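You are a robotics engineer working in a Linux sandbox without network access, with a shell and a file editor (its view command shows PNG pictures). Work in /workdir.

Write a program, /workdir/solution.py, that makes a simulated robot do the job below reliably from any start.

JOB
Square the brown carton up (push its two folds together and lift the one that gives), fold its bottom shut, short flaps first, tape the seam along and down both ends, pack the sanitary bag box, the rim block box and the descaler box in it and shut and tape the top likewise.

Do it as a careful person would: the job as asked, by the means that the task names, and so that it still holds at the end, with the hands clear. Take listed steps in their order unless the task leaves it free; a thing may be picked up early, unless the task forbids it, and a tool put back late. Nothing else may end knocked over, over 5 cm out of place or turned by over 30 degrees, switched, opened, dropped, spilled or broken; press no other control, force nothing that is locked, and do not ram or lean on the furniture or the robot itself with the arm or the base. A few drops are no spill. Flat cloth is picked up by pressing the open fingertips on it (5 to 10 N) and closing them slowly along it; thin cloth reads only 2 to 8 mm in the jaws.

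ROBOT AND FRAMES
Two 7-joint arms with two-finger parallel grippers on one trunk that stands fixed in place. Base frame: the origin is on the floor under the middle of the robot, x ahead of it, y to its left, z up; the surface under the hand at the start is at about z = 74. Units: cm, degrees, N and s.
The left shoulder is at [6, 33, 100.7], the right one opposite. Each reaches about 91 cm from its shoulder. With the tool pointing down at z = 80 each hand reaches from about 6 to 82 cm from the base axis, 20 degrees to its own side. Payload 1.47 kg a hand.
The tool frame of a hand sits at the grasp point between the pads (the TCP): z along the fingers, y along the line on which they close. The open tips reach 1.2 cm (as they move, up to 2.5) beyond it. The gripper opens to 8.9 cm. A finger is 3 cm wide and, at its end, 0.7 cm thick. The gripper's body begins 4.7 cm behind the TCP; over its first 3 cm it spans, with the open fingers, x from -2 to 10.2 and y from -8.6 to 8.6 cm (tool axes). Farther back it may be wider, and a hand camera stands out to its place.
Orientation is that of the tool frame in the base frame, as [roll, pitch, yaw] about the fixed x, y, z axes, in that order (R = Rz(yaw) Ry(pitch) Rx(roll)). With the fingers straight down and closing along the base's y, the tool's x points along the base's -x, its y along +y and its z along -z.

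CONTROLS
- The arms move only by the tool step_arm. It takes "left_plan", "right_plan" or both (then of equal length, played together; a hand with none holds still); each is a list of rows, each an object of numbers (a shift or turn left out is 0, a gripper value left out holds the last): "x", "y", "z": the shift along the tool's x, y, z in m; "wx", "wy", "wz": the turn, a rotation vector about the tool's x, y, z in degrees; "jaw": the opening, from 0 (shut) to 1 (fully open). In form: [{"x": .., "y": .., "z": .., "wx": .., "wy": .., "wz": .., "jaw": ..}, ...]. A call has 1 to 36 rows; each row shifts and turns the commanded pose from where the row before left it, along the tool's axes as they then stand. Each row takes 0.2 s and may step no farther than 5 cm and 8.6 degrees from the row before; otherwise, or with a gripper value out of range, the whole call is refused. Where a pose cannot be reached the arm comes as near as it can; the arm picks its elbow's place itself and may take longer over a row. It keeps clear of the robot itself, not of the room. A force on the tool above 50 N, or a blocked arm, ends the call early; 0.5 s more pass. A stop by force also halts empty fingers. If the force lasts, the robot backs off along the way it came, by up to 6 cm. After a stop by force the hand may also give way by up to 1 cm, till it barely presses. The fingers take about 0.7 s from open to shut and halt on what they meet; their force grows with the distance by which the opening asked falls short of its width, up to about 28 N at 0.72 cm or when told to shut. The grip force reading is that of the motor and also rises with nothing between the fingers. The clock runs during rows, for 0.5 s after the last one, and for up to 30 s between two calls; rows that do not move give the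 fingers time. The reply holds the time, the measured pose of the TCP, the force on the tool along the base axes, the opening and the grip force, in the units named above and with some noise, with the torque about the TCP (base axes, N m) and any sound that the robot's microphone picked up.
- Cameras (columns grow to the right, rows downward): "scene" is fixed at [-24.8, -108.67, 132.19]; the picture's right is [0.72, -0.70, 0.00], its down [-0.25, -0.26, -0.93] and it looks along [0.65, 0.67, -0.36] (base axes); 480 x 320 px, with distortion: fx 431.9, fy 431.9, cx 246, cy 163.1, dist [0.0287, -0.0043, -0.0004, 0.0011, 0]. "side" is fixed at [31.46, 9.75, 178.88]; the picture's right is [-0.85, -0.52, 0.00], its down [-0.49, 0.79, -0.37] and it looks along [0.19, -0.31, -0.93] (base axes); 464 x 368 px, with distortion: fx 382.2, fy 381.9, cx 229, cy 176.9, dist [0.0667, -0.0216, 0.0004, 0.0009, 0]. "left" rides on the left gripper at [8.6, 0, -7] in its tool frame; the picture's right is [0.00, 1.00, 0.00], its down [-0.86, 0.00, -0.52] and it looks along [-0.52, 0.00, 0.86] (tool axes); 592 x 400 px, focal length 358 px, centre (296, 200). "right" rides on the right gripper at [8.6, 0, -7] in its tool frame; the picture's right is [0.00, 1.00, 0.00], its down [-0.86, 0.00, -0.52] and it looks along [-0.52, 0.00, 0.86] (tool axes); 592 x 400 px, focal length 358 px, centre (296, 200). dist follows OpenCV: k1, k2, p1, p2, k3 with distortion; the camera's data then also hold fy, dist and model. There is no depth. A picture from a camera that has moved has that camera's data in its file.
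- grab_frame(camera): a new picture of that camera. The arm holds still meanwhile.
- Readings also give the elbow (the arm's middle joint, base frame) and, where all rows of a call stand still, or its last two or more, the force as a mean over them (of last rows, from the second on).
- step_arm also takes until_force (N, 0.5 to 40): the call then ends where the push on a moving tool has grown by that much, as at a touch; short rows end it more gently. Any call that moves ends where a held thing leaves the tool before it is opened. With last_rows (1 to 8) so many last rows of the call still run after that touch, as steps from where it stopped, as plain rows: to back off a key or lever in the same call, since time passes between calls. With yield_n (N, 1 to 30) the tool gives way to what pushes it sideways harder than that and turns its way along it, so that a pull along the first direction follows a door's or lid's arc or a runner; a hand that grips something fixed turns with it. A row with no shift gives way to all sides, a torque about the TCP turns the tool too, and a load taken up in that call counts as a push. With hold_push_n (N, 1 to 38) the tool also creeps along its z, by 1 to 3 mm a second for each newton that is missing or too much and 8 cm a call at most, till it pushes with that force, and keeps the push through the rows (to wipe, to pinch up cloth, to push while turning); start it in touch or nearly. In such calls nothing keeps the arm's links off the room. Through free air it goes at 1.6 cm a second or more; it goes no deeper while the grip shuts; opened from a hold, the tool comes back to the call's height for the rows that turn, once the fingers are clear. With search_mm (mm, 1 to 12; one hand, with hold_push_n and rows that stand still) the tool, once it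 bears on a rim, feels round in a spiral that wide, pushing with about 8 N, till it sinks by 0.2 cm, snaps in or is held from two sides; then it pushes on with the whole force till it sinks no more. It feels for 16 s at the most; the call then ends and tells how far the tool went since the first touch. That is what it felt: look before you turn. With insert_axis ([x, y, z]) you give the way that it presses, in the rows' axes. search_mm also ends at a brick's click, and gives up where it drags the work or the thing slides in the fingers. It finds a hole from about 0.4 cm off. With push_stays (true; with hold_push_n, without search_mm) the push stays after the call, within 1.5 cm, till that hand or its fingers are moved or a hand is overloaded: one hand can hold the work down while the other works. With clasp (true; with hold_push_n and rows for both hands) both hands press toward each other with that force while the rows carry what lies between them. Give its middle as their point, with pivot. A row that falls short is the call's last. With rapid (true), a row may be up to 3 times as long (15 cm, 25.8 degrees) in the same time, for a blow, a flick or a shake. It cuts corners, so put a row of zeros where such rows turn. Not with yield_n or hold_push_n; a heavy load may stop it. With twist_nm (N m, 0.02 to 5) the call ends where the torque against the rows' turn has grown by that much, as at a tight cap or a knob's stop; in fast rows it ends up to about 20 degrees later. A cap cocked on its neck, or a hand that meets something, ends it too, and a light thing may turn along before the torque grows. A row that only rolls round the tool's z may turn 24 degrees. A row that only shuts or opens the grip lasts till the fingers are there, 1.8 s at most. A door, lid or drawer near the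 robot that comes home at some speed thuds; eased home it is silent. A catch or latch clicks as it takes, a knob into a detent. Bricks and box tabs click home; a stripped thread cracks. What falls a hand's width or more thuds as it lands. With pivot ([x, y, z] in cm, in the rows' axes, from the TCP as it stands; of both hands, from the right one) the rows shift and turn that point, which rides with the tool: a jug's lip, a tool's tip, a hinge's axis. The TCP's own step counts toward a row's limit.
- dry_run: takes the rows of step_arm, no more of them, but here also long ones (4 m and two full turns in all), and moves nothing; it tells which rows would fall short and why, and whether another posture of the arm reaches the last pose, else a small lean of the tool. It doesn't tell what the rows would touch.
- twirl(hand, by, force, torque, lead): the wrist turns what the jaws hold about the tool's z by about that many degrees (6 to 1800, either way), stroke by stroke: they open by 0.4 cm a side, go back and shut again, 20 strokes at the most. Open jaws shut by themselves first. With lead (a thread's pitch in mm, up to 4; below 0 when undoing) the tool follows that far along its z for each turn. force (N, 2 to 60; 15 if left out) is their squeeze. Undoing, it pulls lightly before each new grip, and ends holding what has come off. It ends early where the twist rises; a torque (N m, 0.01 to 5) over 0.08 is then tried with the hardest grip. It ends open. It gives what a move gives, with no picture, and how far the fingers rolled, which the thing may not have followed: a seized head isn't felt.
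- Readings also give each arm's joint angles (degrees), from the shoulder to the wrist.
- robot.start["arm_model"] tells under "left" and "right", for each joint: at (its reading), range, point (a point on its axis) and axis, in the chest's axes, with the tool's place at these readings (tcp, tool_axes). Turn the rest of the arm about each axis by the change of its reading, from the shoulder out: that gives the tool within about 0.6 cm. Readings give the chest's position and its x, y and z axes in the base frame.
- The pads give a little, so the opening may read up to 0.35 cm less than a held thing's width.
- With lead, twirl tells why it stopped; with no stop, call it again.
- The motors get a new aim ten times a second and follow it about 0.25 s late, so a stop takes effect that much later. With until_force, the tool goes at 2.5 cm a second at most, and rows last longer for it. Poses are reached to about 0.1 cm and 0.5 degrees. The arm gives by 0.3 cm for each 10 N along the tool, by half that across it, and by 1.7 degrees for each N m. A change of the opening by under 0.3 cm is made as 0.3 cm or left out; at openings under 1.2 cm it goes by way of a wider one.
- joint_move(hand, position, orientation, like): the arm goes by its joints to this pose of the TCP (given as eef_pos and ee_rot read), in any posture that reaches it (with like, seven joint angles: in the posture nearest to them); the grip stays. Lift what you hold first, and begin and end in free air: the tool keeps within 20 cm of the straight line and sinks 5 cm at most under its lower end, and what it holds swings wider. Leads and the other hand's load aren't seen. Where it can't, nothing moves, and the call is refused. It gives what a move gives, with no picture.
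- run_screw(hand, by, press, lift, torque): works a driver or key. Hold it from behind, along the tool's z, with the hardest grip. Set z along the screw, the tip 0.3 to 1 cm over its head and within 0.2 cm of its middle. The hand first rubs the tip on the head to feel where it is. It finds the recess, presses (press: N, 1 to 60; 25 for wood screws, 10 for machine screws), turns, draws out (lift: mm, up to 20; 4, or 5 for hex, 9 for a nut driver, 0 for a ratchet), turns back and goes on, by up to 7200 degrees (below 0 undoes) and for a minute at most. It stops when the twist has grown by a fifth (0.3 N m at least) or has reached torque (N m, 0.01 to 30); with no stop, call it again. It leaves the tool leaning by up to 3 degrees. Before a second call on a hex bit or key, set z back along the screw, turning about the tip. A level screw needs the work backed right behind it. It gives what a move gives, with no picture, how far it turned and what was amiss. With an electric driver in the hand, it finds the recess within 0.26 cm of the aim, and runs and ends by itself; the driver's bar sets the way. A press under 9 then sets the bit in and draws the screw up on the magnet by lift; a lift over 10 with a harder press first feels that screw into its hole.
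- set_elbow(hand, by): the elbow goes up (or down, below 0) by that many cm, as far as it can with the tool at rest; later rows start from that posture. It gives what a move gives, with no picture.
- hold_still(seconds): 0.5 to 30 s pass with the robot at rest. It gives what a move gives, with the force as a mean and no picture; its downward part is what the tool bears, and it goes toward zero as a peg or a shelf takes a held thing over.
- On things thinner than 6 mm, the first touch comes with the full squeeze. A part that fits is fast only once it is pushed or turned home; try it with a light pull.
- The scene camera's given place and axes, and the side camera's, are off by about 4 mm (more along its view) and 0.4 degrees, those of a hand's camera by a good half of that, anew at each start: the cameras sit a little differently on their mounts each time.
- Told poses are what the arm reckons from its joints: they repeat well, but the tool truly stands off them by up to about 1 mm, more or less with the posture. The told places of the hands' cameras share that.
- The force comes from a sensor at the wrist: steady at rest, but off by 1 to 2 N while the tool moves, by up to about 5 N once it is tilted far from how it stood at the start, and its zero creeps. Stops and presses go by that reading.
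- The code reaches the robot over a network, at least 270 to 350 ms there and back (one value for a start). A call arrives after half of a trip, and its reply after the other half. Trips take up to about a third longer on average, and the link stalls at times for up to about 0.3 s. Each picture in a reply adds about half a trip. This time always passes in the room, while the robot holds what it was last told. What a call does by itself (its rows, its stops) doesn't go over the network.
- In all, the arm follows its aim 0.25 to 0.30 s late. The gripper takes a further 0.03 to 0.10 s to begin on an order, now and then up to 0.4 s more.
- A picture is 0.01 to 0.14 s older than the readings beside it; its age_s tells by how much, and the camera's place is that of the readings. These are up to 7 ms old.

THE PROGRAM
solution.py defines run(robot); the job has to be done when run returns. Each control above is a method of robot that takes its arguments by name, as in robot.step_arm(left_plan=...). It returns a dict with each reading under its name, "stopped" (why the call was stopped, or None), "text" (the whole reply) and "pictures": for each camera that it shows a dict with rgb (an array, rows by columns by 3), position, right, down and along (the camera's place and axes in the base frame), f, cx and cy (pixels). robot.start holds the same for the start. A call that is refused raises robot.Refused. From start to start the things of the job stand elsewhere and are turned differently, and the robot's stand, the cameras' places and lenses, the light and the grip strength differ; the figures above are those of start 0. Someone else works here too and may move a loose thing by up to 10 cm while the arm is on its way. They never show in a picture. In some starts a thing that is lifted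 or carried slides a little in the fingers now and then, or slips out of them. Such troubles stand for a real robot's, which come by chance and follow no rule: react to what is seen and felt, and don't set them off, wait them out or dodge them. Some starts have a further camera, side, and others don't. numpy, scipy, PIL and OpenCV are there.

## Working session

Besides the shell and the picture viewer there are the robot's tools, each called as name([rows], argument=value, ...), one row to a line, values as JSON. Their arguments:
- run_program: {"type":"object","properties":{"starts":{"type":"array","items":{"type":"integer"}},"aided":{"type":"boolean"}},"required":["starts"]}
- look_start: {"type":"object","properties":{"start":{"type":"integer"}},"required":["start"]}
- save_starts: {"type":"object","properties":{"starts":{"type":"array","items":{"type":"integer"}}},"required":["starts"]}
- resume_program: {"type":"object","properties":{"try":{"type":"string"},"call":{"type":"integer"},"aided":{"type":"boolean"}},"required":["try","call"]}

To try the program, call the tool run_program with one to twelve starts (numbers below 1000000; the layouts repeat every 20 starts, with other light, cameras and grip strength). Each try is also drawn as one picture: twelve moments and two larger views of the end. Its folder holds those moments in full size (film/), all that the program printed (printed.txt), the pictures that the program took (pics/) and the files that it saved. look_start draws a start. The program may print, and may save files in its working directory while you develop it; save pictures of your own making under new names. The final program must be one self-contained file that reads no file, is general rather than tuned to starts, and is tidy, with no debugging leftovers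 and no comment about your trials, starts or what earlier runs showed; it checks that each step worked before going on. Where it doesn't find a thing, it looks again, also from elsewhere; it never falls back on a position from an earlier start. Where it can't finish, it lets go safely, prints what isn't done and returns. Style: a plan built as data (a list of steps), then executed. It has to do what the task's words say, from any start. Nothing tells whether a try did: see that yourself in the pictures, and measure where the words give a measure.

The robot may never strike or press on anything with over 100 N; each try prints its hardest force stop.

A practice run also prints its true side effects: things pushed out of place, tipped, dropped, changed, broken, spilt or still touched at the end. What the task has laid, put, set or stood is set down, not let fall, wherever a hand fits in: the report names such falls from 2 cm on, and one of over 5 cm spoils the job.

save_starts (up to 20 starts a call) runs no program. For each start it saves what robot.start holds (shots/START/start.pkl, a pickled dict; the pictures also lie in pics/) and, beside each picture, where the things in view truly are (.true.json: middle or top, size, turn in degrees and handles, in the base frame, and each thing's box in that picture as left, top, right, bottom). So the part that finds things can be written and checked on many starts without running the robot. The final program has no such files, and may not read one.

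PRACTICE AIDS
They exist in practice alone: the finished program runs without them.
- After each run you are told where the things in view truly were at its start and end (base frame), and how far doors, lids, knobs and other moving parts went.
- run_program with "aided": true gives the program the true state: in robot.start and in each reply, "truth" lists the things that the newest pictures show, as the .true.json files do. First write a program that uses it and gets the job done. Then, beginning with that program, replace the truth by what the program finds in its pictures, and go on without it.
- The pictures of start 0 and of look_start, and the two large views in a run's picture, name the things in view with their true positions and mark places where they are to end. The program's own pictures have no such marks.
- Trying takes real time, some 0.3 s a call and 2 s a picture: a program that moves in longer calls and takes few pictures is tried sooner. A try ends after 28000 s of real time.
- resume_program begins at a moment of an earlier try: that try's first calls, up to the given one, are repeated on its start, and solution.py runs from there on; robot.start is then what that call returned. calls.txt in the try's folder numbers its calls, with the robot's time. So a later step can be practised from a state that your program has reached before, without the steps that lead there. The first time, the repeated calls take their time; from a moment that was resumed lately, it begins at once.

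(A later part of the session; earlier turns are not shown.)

run_program(starts=[43,47,48,49,52,53,54,55,56,57], aided=true)

```text
start 43: the program ran to its end; ended at 840 s after 352 calls; force stops 0; side effects: none; picture: runs/070_start43/film.png
truly, at the start (base frame, cm): brown carton middle [41.5, -14.0, 74.2], turned -88.0 degrees; sanitary bag box middle [55.2, 9.5, 75.4], turned 135.0 degrees; brown carton inside top [37.1, -14.1, 82.8], turned -88.0 degrees; rim block box middle [28.0, 12.6, 76.0], turned 157.0 degrees; descaler box middle [40.5, 8.8, 76.3], turned -140.0 degrees; brown carton back wall middle [42.0, -30.9, 75.2], turned to 178.0 degrees (shut 90.0, open 0.0); brown carton left wall middle [41.4, -10.5, 74.9], turned to 2.0 degrees (shut 90.0, open 0.0); brown carton back bottom flap middle [32.6, -31.2, 75.2], turned to 0.0 degrees (shut 90.0, open 0.0); brown carton front bottom flap middle [32.1, -14.2, 74.2], turned to 0.0 degrees (shut 90.0, open 0.0); brown carton back top flap middle [51.4, -30.7, 75.2], turned to 0.0 degrees (shut 90.0, open 0.0); brown carton right wall middle [42.1, -34.5, 74.5], turned to 2.0 degrees (shut 90.0, open 0.0); brown carton left bottom flap middle [32.4, -10.7, 74.9], turned to 0.0 degrees (shut 90.0, open 0.0); brown carton front top flap middle [50.9, -13.7, 74.2], turned to 0.0 degrees (shut 90.0, open 0.0); brown carton left top flap middle [50.4, -10.2, 74.9], turned to 0.0 degrees (shut 90.0, open 0.0); brown carton right bottom flap middle [33.1, -34.7, 74.5], turned to -0.0 degrees (shut 90.0, open 0.0); brown carton right top flap middle [51.1, -34.2, 74.5], turned to -0.0 degrees (shut 90.0, open 0.0)
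truly, at the end (base frame, cm): brown carton middle [51.3, -25.3, 79.2], turned -123.0 degrees; sanitary bag box middle [48.1, -13.7, 76.1], turned 145.0 degrees; brown carton inside top [44.0, -20.5, 74.8], turned -123.0 degrees; rim block box middle [39.4, -27.2, 76.7], turned 147.0 degrees; descaler box middle [43.8, -20.4, 76.6], turned 147.0 degrees; brown carton left top flap middle [48.3, -14.2, 83.9], turned to 90.0 degrees (shut 90.0, open 0.0); brown carton right top flap middle [39.5, -27.2, 83.9], turned to 90.0 degrees (shut 90.0, open 0.0); brown carton back top flap middle [40.1, -18.5, 84.3], turned to 90.3 degrees (shut 90.0, open 0.0); brown carton left wall middle [50.6, -10.5, 79.2], turned to 88.3 degrees (shut 90.0, open 0.0); brown carton front top flap middle [47.7, -22.9, 84.3], turned to 90.2 degrees (shut 90.0, open 0.0); brown carton right wall middle [37.2, -30.9, 79.2], turned to 88.3 degrees (shut 90.0, open 0.0); red tape gun middle [46.5, -52.2, 76.9], turned 7.0 degrees; brown carton back wall middle [36.5, -16.1, 79.2], turned to 91.7 degrees (shut 90.0, open 0.0)
truly, parts that move: brown carton back wall turns from 90 (shut) to 0 (open) degrees: 178 at the start, 45 to 178 on the way, 91.7 at the end; brown carton left wall turns from 90 (shut) to 0 (open) degrees: 2 at the start, 2 to 135 on the way, 88.3 at the end; brown carton back bottom flap turns from 90 (shut) to 0 (open) degrees: 0 at the start, -7.8 to 90.3 on the way, 90 at the end; brown carton front bottom flap turns from 90 (shut) to 0 (open) degrees: 0 at the start, 0 to 90.3 on the way, 90 at the end; brown carton back top flap turns from 90 (shut) to 0 (open) degrees: 0 at the start, -47.1 to 90.3 on the way, 90.3 at the end; brown carton right wall turns from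 90 (shut) to 0 (open) degrees: 2 at the start, 2 to 135 on the way, 88.3 at the end; brown carton left bottom flap turns from 90 (shut) to 0 (open) degrees: 0 at the start, -0.2 to 115.7 on the way, 89.7 at the end; brown carton front top flap turns from 90 (shut) to 0 (open) degrees: 0 at the start, -51 to 90.3 on the way, 90.2 at the end
The carton is packed, shut and taped.
t 839 C[ 43.9 -20.7  79.2] e238 az1.0 th88 b:90,89,90,89 t:90,90,90,90

start 47: the program ran to its end; ended at 817 s after 370 calls; force stops 0; side effects: none; picture: runs/070_start47/film.png
truly, at the start (base frame, cm): brown carton middle [48.2, -11.6, 74.2], turned -92.0 degrees; sanitary bag box middle [60.2, 11.7, 75.4], turned -22.0 degrees; brown carton inside top [43.7, -11.4, 82.8], turned -92.0 degrees; rim block box middle [35.1, 10.3, 76.0], turned 139.0 degrees; descaler box middle [47.0, 8.4, 76.3], turned -169.0 degrees; brown carton front bottom flap middle [38.8, -11.2, 74.2], turned to 0.0 degrees (shut 90.0, open 0.0); brown carton back bottom flap middle [38.1, -28.2, 75.2], turned to 0.0 degrees (shut 90.0, open 0.0); brown carton left bottom flap middle [39.4, -7.7, 74.9], turned to 0.0 degrees (shut 90.0, open 0.0); brown carton back wall middle [47.5, -28.6, 75.2], turned to 178.0 degrees (shut 90.0, open 0.0); brown carton left wall middle [48.3, -8.1, 74.9], turned to 2.0 degrees (shut 90.0, open 0.0); brown carton right bottom flap middle [38.3, -31.7, 74.5], turned to -0.0 degrees (shut 90.0, open 0.0); brown carton right wall middle [47.3, -32.1, 74.5], turned to 2.0 degrees (shut 90.0, open 0.0); brown carton front top flap middle [57.6, -12.0, 74.2], turned to 0.0 degrees (shut 90.0, open 0.0); brown carton left top flap middle [57.3, -8.5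, 74.9], turned to 0.0 degrees (shut 90.0, open 0.0); brown carton back top flap middle [56.9, -29.0, 75.2], turned to 0.0 degrees (shut 90.0, open 0.0); brown carton right top flap middle [56.3, -32.5, 74.5], turned to -0.0 degrees (shut 90.0, open 0.0)
truly, at the end (base frame, cm): brown carton middle [52.2, -25.2, 79.2], turned -122.0 degrees; sanitary bag box middle [48.6, -14.0, 76.1], turned -32.0 degrees; brown carton inside top [44.9, -20.6, 74.8], turned -122.0 degrees; rim block box middle [40.2, -27.5, 76.7], turned 149.0 degrees; descaler box middle [44.4, -20.6, 76.6], turned 147.0 degrees; brown carton left top flap middle [49.0, -14.2, 83.9], turned to 90.0 degrees (shut 90.0, open 0.0); brown carton right top flap middle [40.5, -27.4, 83.9], turned to 90.0 degrees (shut 90.0, open 0.0); brown carton back top flap middle [40.9, -18.7, 84.3], turned to 90.3 degrees (shut 90.0, open 0.0); brown carton left wall middle [51.2, -10.5, 79.2], turned to 88.4 degrees (shut 90.0, open 0.0); brown carton front top flap middle [48.5, -22.9, 84.3], turned to 90.2 degrees (shut 90.0, open 0.0); brown carton right wall middle [38.3, -31.1, 79.2], turned to 88.4 degrees (shut 90.0, open 0.0); red tape gun middle [50.0, -52.2, 76.9], turned -8.0 degrees; brown carton back wall middle [37.2, -16.4, 79.2], turned to 91.6 degrees (shut 90.0, open 0.0)
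truly, parts that move: brown carton front bottom flap turns from 90 (shut) to 0 (open) degrees: 0 at the start, -0.1 to 90.3 on the way, 90 at the end; brown carton back bottom flap turns from 90 (shut) to 0 (open) degrees: 0 at the start, -8 to 90.3 on the way, 90 at the end; brown carton left bottom flap turns from 90 (shut) to 0 (open) degrees: 0 at the start, 0 to 115.8 on the way, 89.7 at the end; brown carton back wall turns from 90 (shut) to 0 (open) degrees: 178 at the start, 45 to 178 on the way, 91.6 at the end; brown carton left wall turns from 90 (shut) to 0 (open) degrees: 2 at the start, 2 to 135 on the way, 88.4 at the end; brown carton right bottom flap turns from 90 (shut) to 0 (open) degrees: -0 at the start, -0.1 to 117.9 on the way, 89.7 at the end; brown carton right wall turns from 90 (shut) to 0 (open) degrees: 2 at the start, 2 to 135 on the way, 88.4 at the end; brown carton front top flap turns from 90 (shut) to 0 (open) degrees: 0 at the start, -49.6 to 90.3 on the way, 90.2 at the end
Could not pack the sanitary bag box: the fingers met something at the sanitary bag box.
The carton is packed, shut and taped.
t 815 C[ 44.7 -20.8  79.2] e239 az1.0 th88 b:90,89,90,89 t:90,90,90,90

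start 48: the program ran to its end; ended at 817 s after 352 calls; force stops 0; side effects: none; picture: runs/070_start48/film.png
truly, at the start (base frame, cm): brown carton middle [50.5, -6.5, 74.2], turned -90.0 degrees; sanitary bag box middle [62.8, 22.9, 75.4], turned -14.0 degrees; brown carton inside top [46.0, -6.5, 82.8], turned -90.0 degrees; rim block box middle [43.0, 16.7, 76.0], turned -95.0 degrees; descaler box middle [51.5, 18.0, 76.3], turned -90.0 degrees; brown carton front bottom flap middle [41.1, -6.5, 74.2], turned to 0.0 degrees (shut 90.0, open 0.0); brown carton left bottom flap middle [41.5, -3.0, 74.9], turned to 0.0 degrees (shut 90.0, open 0.0); brown carton left wall middle [50.5, -3.0, 74.9], turned to 2.0 degrees (shut 90.0, open 0.0); brown carton back bottom flap middle [41.1, -23.5, 75.2], turned to 0.0 degrees (shut 90.0, open 0.0); brown carton back wall middle [50.5, -23.5, 75.2], turned to 178.0 degrees (shut 90.0, open 0.0); brown carton left top flap middle [59.5, -3.0, 74.9], turned to 0.0 degrees (shut 90.0, open 0.0); brown carton front top flap middle [59.9, -6.5, 74.2], turned to 0.0 degrees (shut 90.0, open 0.0); brown carton right bottom flap middle [41.5, -27.0, 74.5], turned to -0.0 degrees (shut 90.0, open 0.0); brown carton right wall middle [50.5, -27.0, 74.5], turned to 2.0 degrees (shut 90.0, open 0.0); brown carton back top flap middle [59.9, -23.5, 75.2], turned to 0.0 degrees (shut 90.0, open 0.0); brown carton right top flap middle [59.5, -27.0, 74.5], turned to -0.0 degrees (shut 90.0, open 0.0)
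truly, at the end (base frame, cm): brown carton middle [51.7, -25.1, 79.2], turned -121.0 degrees; sanitary bag box middle [48.1, -14.0, 76.1], turned -31.0 degrees; brown carton inside top [44.2, -20.7, 74.8], turned -121.0 degrees; rim block box middle [39.5, -27.8, 76.7], turned 150.0 degrees; descaler box middle [43.7, -20.9, 76.6], turned 149.0 degrees; brown carton left top flap middle [48.2, -14.2, 83.9], turned to 90.0 degrees (shut 90.0, open 0.0); brown carton right top flap middle [40.0, -27.6, 83.9], turned to 90.0 degrees (shut 90.0, open 0.0); brown carton back top flap middle [40.2, -18.9, 84.3], turned to 90.2 degrees (shut 90.0, open 0.0); brown carton left wall middle [50.3, -10.4, 79.2], turned to 88.3 degrees (shut 90.0, open 0.0); brown carton front top flap middle [48.0, -22.9, 84.3], turned to 90.2 degrees (shut 90.0, open 0.0); brown carton right wall middle [37.9, -31.3, 79.2], turned to 88.3 degrees (shut 90.0, open 0.0)
truly, parts that move: brown carton front bottom flap turns from 90 (shut) to 0 (open) degrees: 0 at the start, 0 to 90.3 on the way, 90 at the end; brown carton left bottom flap turns from 90 (shut) to 0 (open) degrees: 0 at the start, -0.2 to 114.9 on the way, 89.7 at the end; brown carton left wall turns from 90 (shut) to 0 (open) degrees: 2 at the start, 2 to 135 on the way, 88.3 at the end; brown carton back bottom flap turns from 90 (shut) to 0 (open) degrees: 0 at the start, -7.9 to 90.3 on the way, 90 at the end; brown carton back wall turns from 90 (shut) to 0 (open) degrees: 178 at the start, 45 to 178 on the way, 91.7 at the end; brown carton left top flap turns from 90 (shut) to 0 (open) degrees: 0 at the start, -0.8 to 114.3 on the way, 90 at the end; brown carton front top flap turns from 90 (shut) to 0 (open) degrees: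 0 at the start, -50.8 to 90.3 on the way, 90.2 at the end; brown carton right bottom flap turns from 90 (shut) to 0 (open) degrees: -0 at the start, -0.5 to 120.1 on the way, 89.7 at the end
The carton is packed, shut and taped.
t 816 C[ 44.1 -20.9  79.2] e240 az1.0 th88 b:90,89,90,89 t:90,90,90,90

start 49: the program ran to its end; ended at 819 s after 353 calls; force stops 0; side effects: none; picture: runs/070_start49/film.png
truly, at the start (base frame, cm): brown carton middle [42.9, -20.4, 74.2], turned -101.0 degrees; sanitary bag box middle [60.0, 4.9, 75.4], turned 159.0 degrees; brown carton inside top [38.5, -19.6, 82.8], turned -101.0 degrees; rim block box middle [34.3, 7.2, 76.0], turned 123.0 degrees; descaler box middle [48.5, 3.6, 76.3], turned -96.0 degrees; brown carton back wall middle [39.7, -37.1, 75.2], turned to 178.0 degrees (shut 90.0, open 0.0); brown carton back top flap middle [48.9, -38.9, 75.2], turned to 0.0 degrees (shut 90.0, open 0.0); brown carton front top flap middle [52.1, -22.2, 74.2], turned to 0.0 degrees (shut 90.0, open 0.0); brown carton back bottom flap middle [30.5, -35.3, 75.2], turned to 0.0 degrees (shut 90.0, open 0.0); brown carton left wall middle [43.6, -17.0, 74.9], turned to 2.0 degrees (shut 90.0, open 0.0); brown carton left top flap middle [52.4, -18.7, 74.9], turned to 0.0 degrees (shut 90.0, open 0.0); brown carton front bottom flap middle [33.7, -18.7, 74.2], turned to 0.0 degrees (shut 90.0, open 0.0); brown carton left bottom flap middle [34.8, -15.3, 74.9], turned to 0.0 degrees (shut 90.0, open 0.0); red tape gun middle [52.3, -60.2, 76.9], turned -6.0 degrees; carton leaflet middle [83.7, -33.5, 87.3], turned -98.0 degrees
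truly, at the end (base frame, cm): brown carton middle [51.4, -25.4, 79.2], turned -123.0 degrees; sanitary bag box middle [48.3, -13.8, 76.1], turned 145.0 degrees; rim block box middle [39.4, -27.2, 76.7], turned 149.0 degrees; descaler box middle [43.6, -20.4, 76.6], turned 146.0 degrees; brown carton left top flap middle [48.4, -14.3, 83.9], turned to 90.0 degrees (shut 90.0, open 0.0); brown carton right top flap middle [39.6, -27.3, 83.9], turned to 90.0 degrees (shut 90.0, open 0.0); brown carton back top flap middle [40.2, -18.6, 84.3], turned to 90.2 degrees (shut 90.0, open 0.0); brown carton left wall middle [50.7, -10.6, 79.2], turned to 88.3 degrees (shut 90.0, open 0.0); brown carton front top flap middle [47.8, -23.0, 84.3], turned to 90.2 degrees (shut 90.0, open 0.0); brown carton right wall middle [37.3, -31.0, 79.2], turned to 88.3 degrees (shut 90.0, open 0.0); brown carton back wall middle [36.6, -16.2, 79.2], turned to 91.7 degrees (shut 90.0, open 0.0)
truly, parts that move: brown carton back wall turns from 90 (shut) to 0 (open) degrees: 178 at the start, 45 to 178 on the way, 91.7 at the end; brown carton back top flap turns from 90 (shut) to 0 (open) degrees: 0 at the start, -46.6 to 90.2 on the way, 90.2 at the end; brown carton front top flap turns from 90 (shut) to 0 (open) degrees: 0 at the start, -50.2 to 90.3 on the way, 90.2 at the end; brown carton back bottom flap turns from 90 (shut) to 0 (open) degrees: 0 at the start, -7.9 to 90.3 on the way, 90 at the end; brown carton left wall turns from 90 (shut) to 0 (open) degrees: 2 at the start, 2 to 135 on the way, 88.3 at the end; brown carton left top flap turns from 90 (shut) to 0 (open) degrees: 0 at the start, -0.5 to 116.2 on the way, 90 at the end; brown carton front bottom flap turns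 from 90 (shut) to 0 (open) degrees: 0 at the start, 0 to 90.3 on the way, 90 at the end; brown carton left bottom flap turns from 90 (shut) to 0 (open) degrees: 0 at the start, -0.4 to 117.2 on the way, 89.7 at the end
The carton is packed, shut and taped.
t 818 C[ 44.  -20.8  79.2] e238 az1.0 th88 b:90,89,90,89 t:90,90,90,90

start 52: the program ran to its end; ended at 813 s after 352 calls; force stops 0; side effects: none; picture: runs/070_start52/film.png
truly, at the start (base frame, cm): brown carton middle [45.5, -1.5, 74.2], turned -90.0 degrees; sanitary bag box middle [56.5, 24.0, 75.4], turned -90.0 degrees; brown carton inside top [41.0, -1.5, 82.8], turned -90.0 degrees; rim block box middle [34.8, 18.9, 76.0], turned -103.0 degrees; descaler box middle [47.7, 21.2, 76.3], turned -54.0 degrees; brown carton left wall middle [45.5, 2.0, 74.9], turned to 2.0 degrees (shut 90.0, open 0.0); brown carton back wall middle [45.5, -18.5, 75.2], turned to 178.0 degrees (shut 90.0, open 0.0); brown carton front top flap middle [54.9, -1.5, 74.2], turned to 0.0 degrees (shut 90.0, open 0.0); brown carton left top flap middle [54.5, 2.0, 74.9], turned to 0.0 degrees (shut 90.0, open 0.0); brown carton front bottom flap middle [36.1, -1.5, 74.2], turned to 0.0 degrees (shut 90.0, open 0.0); brown carton left bottom flap middle [36.5, 2.0, 74.9], turned to 0.0 degrees (shut 90.0, open 0.0); brown carton back top flap middle [54.9, -18.5, 75.2], turned to 0.0 degrees (shut 90.0, open 0.0); brown carton back bottom flap middle [36.1, -18.5, 75.2], turned to 0.0 degrees (shut 90.0, open 0.0); brown carton right wall middle [45.5, -22.0, 74.5], turned to 2.0 degrees (shut 90.0, open 0.0); brown carton right top flap middle [54.5, -22.0, 74.5], turned to -0.0 degrees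 (shut 90.0, open 0.0); brown carton right bottom flap middle [36.5, -22.0, 74.5], turned to -0.0 degrees (shut 90.0, open 0.0)
truly, at the end (base frame, cm): brown carton middle [51.3, -24.2, 79.2], turned -122.0 degrees; sanitary bag box middle [47.7, -13.1, 76.1], turned 146.0 degrees; brown carton inside top [43.9, -19.6, 74.8], turned -122.0 degrees; rim block box middle [39.2, -26.4, 76.7], turned 149.0 degrees; descaler box middle [43.5, -19.8, 76.6], turned -32.0 degrees; brown carton left top flap middle [48.1, -13.2, 83.9], turned to 90.0 degrees (shut 90.0, open 0.0); brown carton right top flap middle [39.5, -26.4, 83.9], turned to 90.0 degrees (shut 90.0, open 0.0); brown carton back top flap middle [40.0, -17.6, 84.3], turned to 90.3 degrees (shut 90.0, open 0.0); brown carton left wall middle [50.3, -9.5, 79.2], turned to 88.6 degrees (shut 90.0, open 0.0); brown carton front top flap middle [47.6, -21.9, 84.3], turned to 90.2 degrees (shut 90.0, open 0.0); brown carton right wall middle [37.3, -30.1, 79.2], turned to 88.6 degrees (shut 90.0, open 0.0); red tape gun middle [50.1, -43.1, 76.9], turned 0.0 degrees; brown carton back wall middle [36.4, -15.3, 79.2], turned to 91.4 degrees (shut 90.0, open 0.0)
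truly, parts that move: brown carton left wall turns from 90 (shut) to 0 (open) degrees: 2 at the start, 2 to 135 on the way, 88.6 at the end; brown carton back wall turns from 90 (shut) to 0 (open) degrees: 178 at the start, 45 to 178 on the way, 91.4 at the end; brown carton front top flap turns from 90 (shut) to 0 (open) degrees: 0 at the start, -49.7 to 90.3 on the way, 90.2 at the end; brown carton left top flap turns from 90 (shut) to 0 (open) degrees: 0 at the start, -0.2 to 116.8 on the way, 90 at the end; brown carton front bottom flap turns from 90 (shut) to 0 (open) degrees: 0 at the start, 0 to 90.3 on the way, 90 at the end; brown carton left bottom flap turns from 90 (shut) to 0 (open) degrees: 0 at the start, 0 to 116 on the way, 89.7 at the end; brown carton back top flap turns from 90 (shut) to 0 (open) degrees: 0 at the start, -47.2 to 90.3 on the way, 90.3 at the end; brown carton back bottom flap turns from 90 (shut) to 0 (open) degrees: 0 at the start, -7.8 to 90.3 on the way, 90 at the end
The carton is packed, shut and taped.
t 812 C[ 43.8 -19.8  79.2] e239 az1.0 th89 b:90,89,90,89 t:90,90,90,90

start 53: the program ran to its end; ended at 795 s after 352 calls; force stops 0; side effects: none; picture: runs/070_start53/film.png
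truly, at the start (base frame, cm): brown carton middle [45.5, -21.5, 74.2], turned -90.0 degrees; sanitary bag box middle [60.5, 6.5, 75.4], turned -143.0 degrees; brown carton inside top [41.0, -21.5, 82.8], turned -90.0 degrees; rim block box middle [32.8, 2.8, 76.0], turned 46.0 degrees; descaler box middle [46.7, -0.1, 76.3], turned -132.0 degrees; brown carton back bottom flap middle [36.1, -38.5, 75.2], turned to 0.0 degrees (shut 90.0, open 0.0); brown carton back wall middle [45.5, -38.5, 75.2], turned to 178.0 degrees (shut 90.0, open 0.0); brown carton right bottom flap middle [36.5, -42.0, 74.5], turned to -0.0 degrees (shut 90.0, open 0.0); brown carton right wall middle [45.5, -42.0, 74.5], turned to 2.0 degrees (shut 90.0, open 0.0); brown carton back top flap middle [54.9, -38.5, 75.2], turned to 0.0 degrees (shut 90.0, open 0.0); brown carton right top flap middle [54.5, -42.0, 74.5], turned to -0.0 degrees (shut 90.0, open 0.0); brown carton front bottom flap middle [36.1, -21.5, 74.2], turned to 0.0 degrees (shut 90.0, open 0.0); brown carton left bottom flap middle [36.5, -18.0, 74.9], turned to 0.0 degrees (shut 90.0, open 0.0); brown carton left wall middle [45.5, -18.0, 74.9], turned to 2.0 degrees (shut 90.0, open 0.0); brown carton front top flap middle [54.9, -21.5, 74.2], turned to 0.0 degrees (shut 90.0, open 0.0); brown carton left top flap middle [54.5, -18.0, 74.9], turned to 0.0 degrees (shut 90.0, open 0.0)
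truly, at the end (base frame, cm): brown carton middle [51.3, -25.4, 79.2], turned -121.0 degrees; sanitary bag box middle [47.3, -13.9, 76.1], turned 148.0 degrees; brown carton inside top [43.8, -21.0, 74.8], turned -121.0 degrees; rim block box middle [39.4, -27.9, 76.7], turned -29.0 degrees; descaler box middle [43.8, -20.3, 76.6], turned 148.0 degrees; brown carton left top flap middle [47.8, -14.5, 83.9], turned to 90.0 degrees (shut 90.0, open 0.0); brown carton right top flap middle [39.6, -27.9, 83.9], turned to 90.0 degrees (shut 90.0, open 0.0); brown carton back top flap middle [39.8, -19.1, 84.3], turned to 90.2 degrees (shut 90.0, open 0.0); brown carton left wall middle [49.9, -10.7, 79.2], turned to 88.4 degrees (shut 90.0, open 0.0); brown carton front top flap middle [47.6, -23.2, 84.3], turned to 90.2 degrees (shut 90.0, open 0.0); brown carton right wall middle [37.5, -31.7, 79.2], turned to 88.4 degrees (shut 90.0, open 0.0)
truly, parts that move: brown carton back bottom flap turns from 90 (shut) to 0 (open) degrees: 0 at the start, -7.8 to 90.3 on the way, 90 at the end; brown carton back wall turns from 90 (shut) to 0 (open) degrees: 178 at the start, 45 to 178 on the way, 91.6 at the end; brown carton right bottom flap turns from 90 (shut) to 0 (open) degrees: -0 at the start, -0.2 to 119 on the way, 89.7 at the end; brown carton right wall turns from 90 (shut) to 0 (open) degrees: 2 at the start, 2 to 135 on the way, 88.4 at the end; brown carton back top flap turns from 90 (shut) to 0 (open) degrees: 0 at the start, -46.8 to 90.2 on the way, 90.2 at the end; brown carton right top flap turns from 90 (shut) to 0 (open) degrees: -0 at the start, -0 to 118.7 on the way, 90 at the end; brown carton front bottom flap turns from 90 (shut) to 0 (open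) degrees: 0 at the start, 0 to 90.3 on the way, 90 at the end; brown carton left bottom flap turns from 90 (shut) to 0 (open) degrees: 0 at the start, -0.4 to 117.4 on the way, 89.7 at the end
The carton is packed, shut and taped.
t 794 C[ 43.7 -21.1  79.2] e241 az1.0 th88 b:90,89,90,89 t:90,90,90,90

start 54: the program ran to its end; ended at 796 s after 304 calls; force stops 0; side effects: none; picture: runs/070_start54/film.png
truly, at the start (base frame, cm): brown carton middle [36.4, -9.8, 74.2], turned -82.0 degrees; sanitary bag box middle [53.8, 19.7, 75.4], turned -136.0 degrees; brown carton inside top [32.0, -10.4, 82.8], turned -82.0 degrees; rim block box middle [30.8, 17.2, 76.0], turned -96.0 degrees; descaler box middle [40.8, 20.8, 76.3], turned -34.0 degrees; brown carton front top flap middle [45.7, -8.4, 74.2], turned to 0.0 degrees (shut 90.0, open 0.0); brown carton left top flap middle [44.8, -5.0, 74.9], turned to 0.0 degrees (shut 90.0, open 0.0); brown carton back top flap middle [48.1, -25.2, 75.2], turned to 0.0 degrees (shut 90.0, open 0.0); brown carton left wall middle [35.9, -6.3, 74.9], turned to 2.0 degrees (shut 90.0, open 0.0); brown carton back wall middle [38.8, -26.6, 75.2], turned to 178.0 degrees (shut 90.0, open 0.0); carton leaflet middle [66.4, -10.8, 87.3], turned -86.0 degrees; brown carton right top flap middle [48.2, -28.8, 74.5], turned to -0.0 degrees (shut 90.0, open 0.0); brown carton right wall middle [39.4, -30.1, 74.5], turned to 2.0 degrees (shut 90.0, open 0.0); brown carton front bottom flap middle [27.1, -11.1, 74.2], turned to 0.0 degrees (shut 90.0, open 0.0); brown carton left bottom flap middle [27.0, -7.6, 74.9], turned to 0.0 degrees (shut 90.0, open 0.0); brown carton back bottom flap middle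 [29.6, -27.9, 75.2], turned to 0.0 degrees (shut 90.0, open 0.0)
truly, at the end (base frame, cm): brown carton middle [48.7, -25.0, 79.2], turned -123.0 degrees; sanitary bag box middle [45.1, -13.5, 76.1], turned 146.0 degrees; brown carton inside top [41.5, -20.2, 74.8], turned -123.0 degrees; rim block box middle [37.0, -27.4, 76.7], turned 147.0 degrees; descaler box middle [41.6, -20.8, 76.7], turned -33.0 degrees; brown carton left top flap middle [48.0, -10.2, 88.2], turned to -1.0 degrees (shut 90.0, open 0.0); brown carton back top flap middle [32.4, -15.0, 88.2], turned to -24.2 degrees (shut 90.0, open 0.0); brown carton left wall middle [48.0, -10.3, 79.2], turned to 87.8 degrees (shut 90.0, open 0.0); brown carton right top flap middle [34.6, -30.7, 88.2], turned to 0.5 degrees (shut 90.0, open 0.0); brown carton back wall middle [33.9, -16.0, 79.2], turned to 92.2 degrees (shut 90.0, open 0.0); brown carton front top flap middle [50.3, -26.1, 88.2], turned to -26.6 degrees (shut 90.0, open 0.0); brown carton left bottom flap middle [45.7, -14.0, 74.6], turned to 89.9 degrees (shut 90.0, open 0.0); brown carton back bottom flap middle [37.5, -18.4, 74.2], turned to 90.2 degrees (shut 90.0, open 0.0); carton leaflet middle [70.2, -9.2, 87.3], turned -83.0 degrees; brown carton front bottom flap middle [45.1, -22.6, 74.2], turned to 90.2 degrees (shut 90.0, open 0.0); brown carton right wall middle [34.6, -30.7, 79.2], turned to 87.8 degrees (shut 90.0, open 0.0)
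truly, parts that move: brown carton front top flap turns from 90 (shut) to 0 (open) degrees: 0 at the start, -51.7 to 2.5 on the way, -26.6 at the end; brown carton left top flap turns from 90 (shut) to 0 (open) degrees: 0 at the start, -1.3 to 0.1 on the way, -1 at the end; brown carton back top flap turns from 90 (shut) to 0 (open) degrees: 0 at the start, -47.4 to 5.1 on the way, -24.2 at the end; brown carton left wall turns from 90 (shut) to 0 (open) degrees: 2 at the start, 2 to 134.9 on the way, 87.8 at the end; brown carton back wall turns from 90 (shut) to 0 (open) degrees: 178 at the start, 45.1 to 178 on the way, 92.2 at the end; brown carton right top flap turns from 90 (shut) to 0 (open) degrees: -0 at the start, -0 to 1 on the way, 0.5 at the end; brown carton right wall turns from 90 (shut) to 0 (open) degrees: 2 at the start, 2 to 134.9 on the way, 87.8 at the end; brown carton front bottom flap turns from 90 (shut) to 0 (open) degrees: 0 at the start, 0 to 90.3 on the way, 90.2 at the end
Could not stand the carton up: the left hand fell short by 18.8 cm and 81 degrees.
Could not fold the long top flaps shut: a move was stopped: stopped in row 12 (left hand): the arm was blocked (forearm on something outside); the commanded pose is now the measured one.
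Could not let go: a move was stopped: stopped in row 2 (left hand): the arm was blocked (forearm on something outside); the commanded pose is now the measured one.
Could not fold the long top flaps shut: a move was stopped: stopped in row 13 (left hand): the arm was blocked (upper arm on something outside); the commanded pose is now the measured one.
Could not let go: a move was stopped: stopped in row 3 (left hand): the arm was blocked (upper arm on something outside); the commanded pose is now the measured one.
Could not let go: a move was stopped: stopped in row 2 (left hand): the arm was blocked; the commanded pose is now the measured one.
Not done: fold the short top flaps in; fold the long top flaps shut; find the tape gun for the top; hold the top flaps shut; take the tape gun for the top; tape the top seam; put the tape gun back aft
t 796 C[ 41.3 -20.5  79.2] e237 az1.0 th88 b:90,89,90,89 t:-26,0,-24,-1

start 55: the program ran to its end; ended at 934 s after 430 calls; force stops 0; side effects: none; picture: runs/070_start55/film.png
truly, at the start (base frame, cm): brown carton middle [45.5, -21.5, 74.2], turned -90.0 degrees; sanitary bag box middle [58.2, -0.6, 75.4], turned -40.0 degrees; brown carton inside top [41.0, -21.5, 82.8], turned -90.0 degrees; rim block box middle [38.3, 3.2, 76.0], turned -113.0 degrees; descaler box middle [46.5, 3.0, 76.3], turned -90.0 degrees; brown carton back wall middle [45.5, -38.5, 75.2], turned to 178.0 degrees (shut 90.0, open 0.0); brown carton back bottom flap middle [36.1, -38.5, 75.2], turned to 0.0 degrees (shut 90.0, open 0.0); brown carton right wall middle [45.5, -42.0, 74.5], turned to 2.0 degrees (shut 90.0, open 0.0); brown carton back top flap middle [54.9, -38.5, 75.2], turned to 0.0 degrees (shut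 90.0, open 0.0); brown carton left wall middle [45.5, -18.0, 74.9], turned to 2.0 degrees (shut 90.0, open 0.0); brown carton right bottom flap middle [36.5, -42.0, 74.5], turned to -0.0 degrees (shut 90.0, open 0.0); brown carton front bottom flap middle [36.1, -21.5, 74.2], turned to 0.0 degrees (shut 90.0, open 0.0); brown carton left bottom flap middle [36.5, -18.0, 74.9], turned to 0.0 degrees (shut 90.0, open 0.0); brown carton right top flap middle [54.5, -42.0, 74.5], turned to -0.0 degrees (shut 90.0, open 0.0); brown carton front top flap middle [54.9, -21.5, 74.2], turned to 0.0 degrees (shut 90.0, open 0.0); brown carton left top flap middle [54.5, -18.0, 74.9], turned to 0.0 degrees (shut 90.0, open 0.0)
truly, at the end (base frame, cm): brown carton middle [51.6, -25.1, 79.2], turned -122.0 degrees; sanitary bag box middle [48.3, -13.9, 76.1], turned -34.0 degrees; rim block box middle [39.2, -27.0, 76.7], turned 147.0 degrees; descaler box middle [43.6, -20.2, 76.6], turned 148.0 degrees; brown carton left top flap middle [48.5, -14.1, 83.9], turned to 90.0 degrees (shut 90.0, open 0.0); brown carton right top flap middle [39.8, -27.2, 83.9], turned to 90.0 degrees (shut 90.0, open 0.0); brown carton back top flap middle [40.4, -18.5, 84.3], turned to 90.3 degrees (shut 90.0, open 0.0); brown carton left wall middle [50.7, -10.4, 79.2], turned to 88.3 degrees (shut 90.0, open 0.0); brown carton front top flap middle [48.0, -22.8, 84.3], turned to 90.2 degrees (shut 90.0, open 0.0); brown carton right wall middle [37.6, -30.9, 79.2], turned to 88.3 degrees (shut 90.0, open 0.0); brown carton back wall middle [36.7, -16.2, 79.2], turned to 91.7 degrees (shut 90.0, open 0.0)
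truly, parts that move: brown carton back wall turns from 90 (shut) to 0 (open) degrees: 178 at the start, 45 to 178 on the way, 91.7 at the end; brown carton back bottom flap turns from 90 (shut) to 0 (open) degrees: 0 at the start, -7.8 to 90.3 on the way, 90 at the end; brown carton right wall turns from 90 (shut) to 0 (open) degrees: 2 at the start, 2 to 135 on the way, 88.3 at the end; brown carton back top flap turns from 90 (shut) to 0 (open) degrees: 0 at the start, -47.2 to 90.3 on the way, 90.3 at the end; brown carton left wall turns from 90 (shut) to 0 (open) degrees: 2 at the start, 2 to 135 on the way, 88.3 at the end; brown carton right bottom flap turns from 90 (shut) to 0 (open) degrees: -0 at the start, -0.1 to 119.6 on the way, 89.7 at the end; brown carton front bottom flap turns from 90 (shut) to 0 (open) degrees: 0 at the start, 0 to 90.3 on the way, 90 at the end; brown carton left bottom flap turns from 90 (shut) to 0 (open) degrees: 0 at the start, -0.2 to 115 on the way, 89.7 at the end
Could not take the tape gun for the bottom: a move was stopped: stopped in row 15 (right hand): the held thing left the tool; the commanded pose is now the measured one.
Could not find the tape gun for the bottom: the fingers met something at the tape gun.
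Could not find the tape gun for the bottom: the fingers met something at the tape gun.
The carton is packed, shut and taped.
t 933 C[ 44.2 -20.6  79.2] e238 az1.0 th88 b:90,89,90,89 t:90,90,90,90

start 56: the program ran to its end; ended at 822 s after 370 calls; force stops 0; side effects: none; picture: runs/070_start56/film.png
truly, at the start (base frame, cm): brown carton middle [45.6, -15.7, 74.2], turned -53.0 degrees; sanitary bag box middle [63.4, 8.9, 75.4], turned -72.0 degrees; brown carton inside top [42.0, -18.3, 82.8], turned -53.0 degrees; rim block box middle [38.1, 8.8, 76.0], turned 109.0 degrees; descaler box middle [49.7, 10.8, 76.3], turned 111.0 degrees; brown carton left bottom flap middle [36.3, -18.2, 74.9], turned to 0.0 degrees (shut 90.0, open 0.0); brown carton front bottom flap middle [38.1, -21.3, 74.2], turned to 0.0 degrees (shut 90.0, open 0.0); brown carton left wall middle [43.5, -12.9, 74.9], turned to 2.0 degrees (shut 90.0, open 0.0); brown carton back bottom flap middle [48.2, -34.9, 75.2], turned to 0.0 degrees (shut 90.0, open 0.0); brown carton left top flap middle [50.7, -7.5, 74.9], turned to 0.0 degrees (shut 90.0, open 0.0); brown carton back wall middle [55.8, -29.3, 75.2], turned to 178.0 degrees (shut 90.0, open 0.0); brown carton front top flap middle [53.1, -10.0, 74.2], turned to 0.0 degrees (shut 90.0, open 0.0); brown carton right bottom flap middle [50.7, -37.5, 74.5], turned to -0.0 degrees (shut 90.0, open 0.0); brown carton back top flap middle [63.3, -23.6, 75.2], turned to 0.0 degrees (shut 90.0, open 0.0)
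truly, at the end (base frame, cm): brown carton middle [51.4, -25.0, 79.2], turned -121.0 degrees; sanitary bag box middle [47.6, -13.5, 76.1], turned 148.0 degrees; brown carton inside top [44.0, -20.6, 74.8], turned -121.0 degrees; rim block box middle [39.1, -26.5, 76.7], turned -33.0 degrees; descaler box middle [43.7, -20.0, 76.6], turned -33.0 degrees; brown carton left top flap middle [48.0, -14.1, 83.9], turned to 90.0 degrees (shut 90.0, open 0.0); brown carton right top flap middle [39.7, -27.4, 83.9], turned to 90.0 degrees (shut 90.0, open 0.0); brown carton back top flap middle [40.0, -18.7, 84.3], turned to 90.3 degrees (shut 90.0, open 0.0); brown carton left wall middle [50.1, -10.3, 79.2], turned to 88.3 degrees (shut 90.0, open 0.0); brown carton front top flap middle [47.7, -22.8, 84.3], turned to 90.2 degrees (shut 90.0, open 0.0); brown carton right wall middle [37.5, -31.2, 79.2], turned to 88.3 degrees (shut 90.0, open 0.0)
truly, parts that move: brown carton left bottom flap turns from 90 (shut) to 0 (open) degrees: 0 at the start, -0.1 to 115.7 on the way, 89.7 at the end; brown carton front bottom flap turns from 90 (shut) to 0 (open) degrees: 0 at the start, 0 to 90.3 on the way, 90 at the end; brown carton left wall turns from 90 (shut) to 0 (open) degrees: 2 at the start, 2 to 135 on the way, 88.3 at the end; brown carton back bottom flap turns from 90 (shut) to 0 (open) degrees: 0 at the start, -7.9 to 90.3 on the way, 90 at the end; brown carton left top flap turns from 90 (shut) to 0 (open) degrees: 0 at the start, -0.5 to 112.9 on the way, 90 at the end; brown carton back wall turns from 90 (shut) to 0 (open) degrees: 178 at the start, 45 to 178 on the way, 91.7 at the end; brown carton front top flap turns from 90 (shut) to 0 (open) degrees: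 0 at the start, -50.1 to 90.3 on the way, 90.2 at the end; brown carton right bottom flap turns from 90 (shut) to 0 (open) degrees: -0 at the start, -0.5 to 120.4 on the way, 89.7 at the end
Could not pack the rim block box: the fingers met something at the rim block box.
The carton is packed, shut and taped.
t 821 C[ 43.8 -20.8  79.2] e240 az1.0 th88 b:90,89,90,89 t:90,90,90,90

start 57: the program ran to its end; ended at 858 s after 374 calls; force stops 0; side effects: none; picture: runs/070_start57/film.png
truly, at the start (base frame, cm): brown carton middle [40.7, -15.8, 74.2], turned -90.0 degrees; sanitary bag box middle [51.5, 14.0, 75.4], turned -90.0 degrees; brown carton inside top [36.2, -15.8, 82.8], turned -90.0 degrees; rim block box middle [34.3, 8.1, 76.0], turned 82.0 degrees; descaler box middle [41.5, 13.0, 76.3], turned -90.0 degrees; brown carton back top flap middle [50.2, -32.7, 75.2], turned to 0.0 degrees (shut 90.0, open 0.0); brown carton back wall middle [40.8, -32.7, 75.2], turned to 178.0 degrees (shut 90.0, open 0.0); brown carton right wall middle [40.8, -36.3, 74.5], turned to 2.0 degrees (shut 90.0, open 0.0); carton leaflet middle [70.5, -20.0, 87.3], turned -90.0 degrees; brown carton front top flap middle [50.1, -15.7, 74.2], turned to 0.0 degrees (shut 90.0, open 0.0); brown carton left top flap middle [49.7, -12.2, 74.9], turned to 0.0 degrees (shut 90.0, open 0.0); brown carton back bottom flap middle [31.4, -32.8, 75.2], turned to 0.0 degrees (shut 90.0, open 0.0); brown carton left wall middle [40.7, -12.2, 74.9], turned to 2.0 degrees (shut 90.0, open 0.0); brown carton right bottom flap middle [31.8, -36.3, 74.5], turned to -0.0 degrees (shut 90.0, open 0.0); red tape gun middle [45.5, -52.9, 76.9], turned 0.0 degrees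; brown carton front bottom flap middle [31.3, -15.8, 74.2], turned to 0.0 degrees (shut 90.0, open 0.0)
truly, at the end (base frame, cm): brown carton middle [51.4, -25.1, 79.2], turned -122.0 degrees; sanitary bag box middle [47.9, -13.8, 76.1], turned 146.0 degrees; brown carton inside top [44.1, -20.5, 74.8], turned -122.0 degrees; rim block box middle [39.5, -27.3, 76.7], turned -31.0 degrees; descaler box middle [43.9, -20.5, 76.6], turned 148.0 degrees; brown carton left top flap middle [48.2, -14.1, 83.9], turned to 90.0 degrees (shut 90.0, open 0.0); brown carton right top flap middle [39.6, -27.2, 83.9], turned to 90.0 degrees (shut 90.0, open 0.0); brown carton back top flap middle [40.1, -18.5, 84.3], turned to 90.2 degrees (shut 90.0, open 0.0); brown carton left wall middle [50.4, -10.4, 79.2], turned to 88.3 degrees (shut 90.0, open 0.0); brown carton front top flap middle [47.7, -22.8, 84.3], turned to 90.2 degrees (shut 90.0, open 0.0); brown carton right wall middle [37.4, -30.9, 79.2], turned to 88.3 degrees (shut 90.0, open 0.0); red tape gun middle [45.3, -53.1, 76.9], turned 1.0 degrees; brown carton back wall middle [36.5, -16.2, 79.2], turned to 91.7 degrees (shut 90.0, open 0.0)
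truly, parts that move: brown carton back top flap turns from 90 (shut) to 0 (open) degrees: 0 at the start, -47.2 to 90.2 on the way, 90.2 at the end; brown carton back wall turns from 90 (shut) to 0 (open) degrees: 178 at the start, 45 to 178 on the way, 91.7 at the end; brown carton right wall turns from 90 (shut) to 0 (open) degrees: 2 at the start, 2 to 135 on the way, 88.3 at the end; brown carton front top flap turns from 90 (shut) to 0 (open) degrees: 0 at the start, -50.9 to 90.3 on the way, 90.2 at the end; brown carton left top flap turns from 90 (shut) to 0 (open) degrees: 0 at the start, -0.3 to 117.9 on the way, 90 at the end; brown carton back bottom flap turns from 90 (shut) to 0 (open) degrees: 0 at the start, -8 to 90.3 on the way, 90 at the end; brown carton left wall turns from 90 (shut) to 0 (open) degrees: 2 at the start, 2 to 135 on the way, 88.3 at the end; brown carton right bottom flap turns from 90 (shut) to 0 (open) degrees: -0 at the start, -0.2 to 119.5 on the way, 89.7 at the end
Could not pack the sanitary bag box: a move was stopped: stopped in row 9 (left hand): the held thing left the tool; the commanded pose is now the measured one.
The carton is packed, shut and taped.
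t 857 C[ 44.  -20.6  79.2] e239 az1.0 th88 b:90,89,90,89 t:90,90,90,90
```

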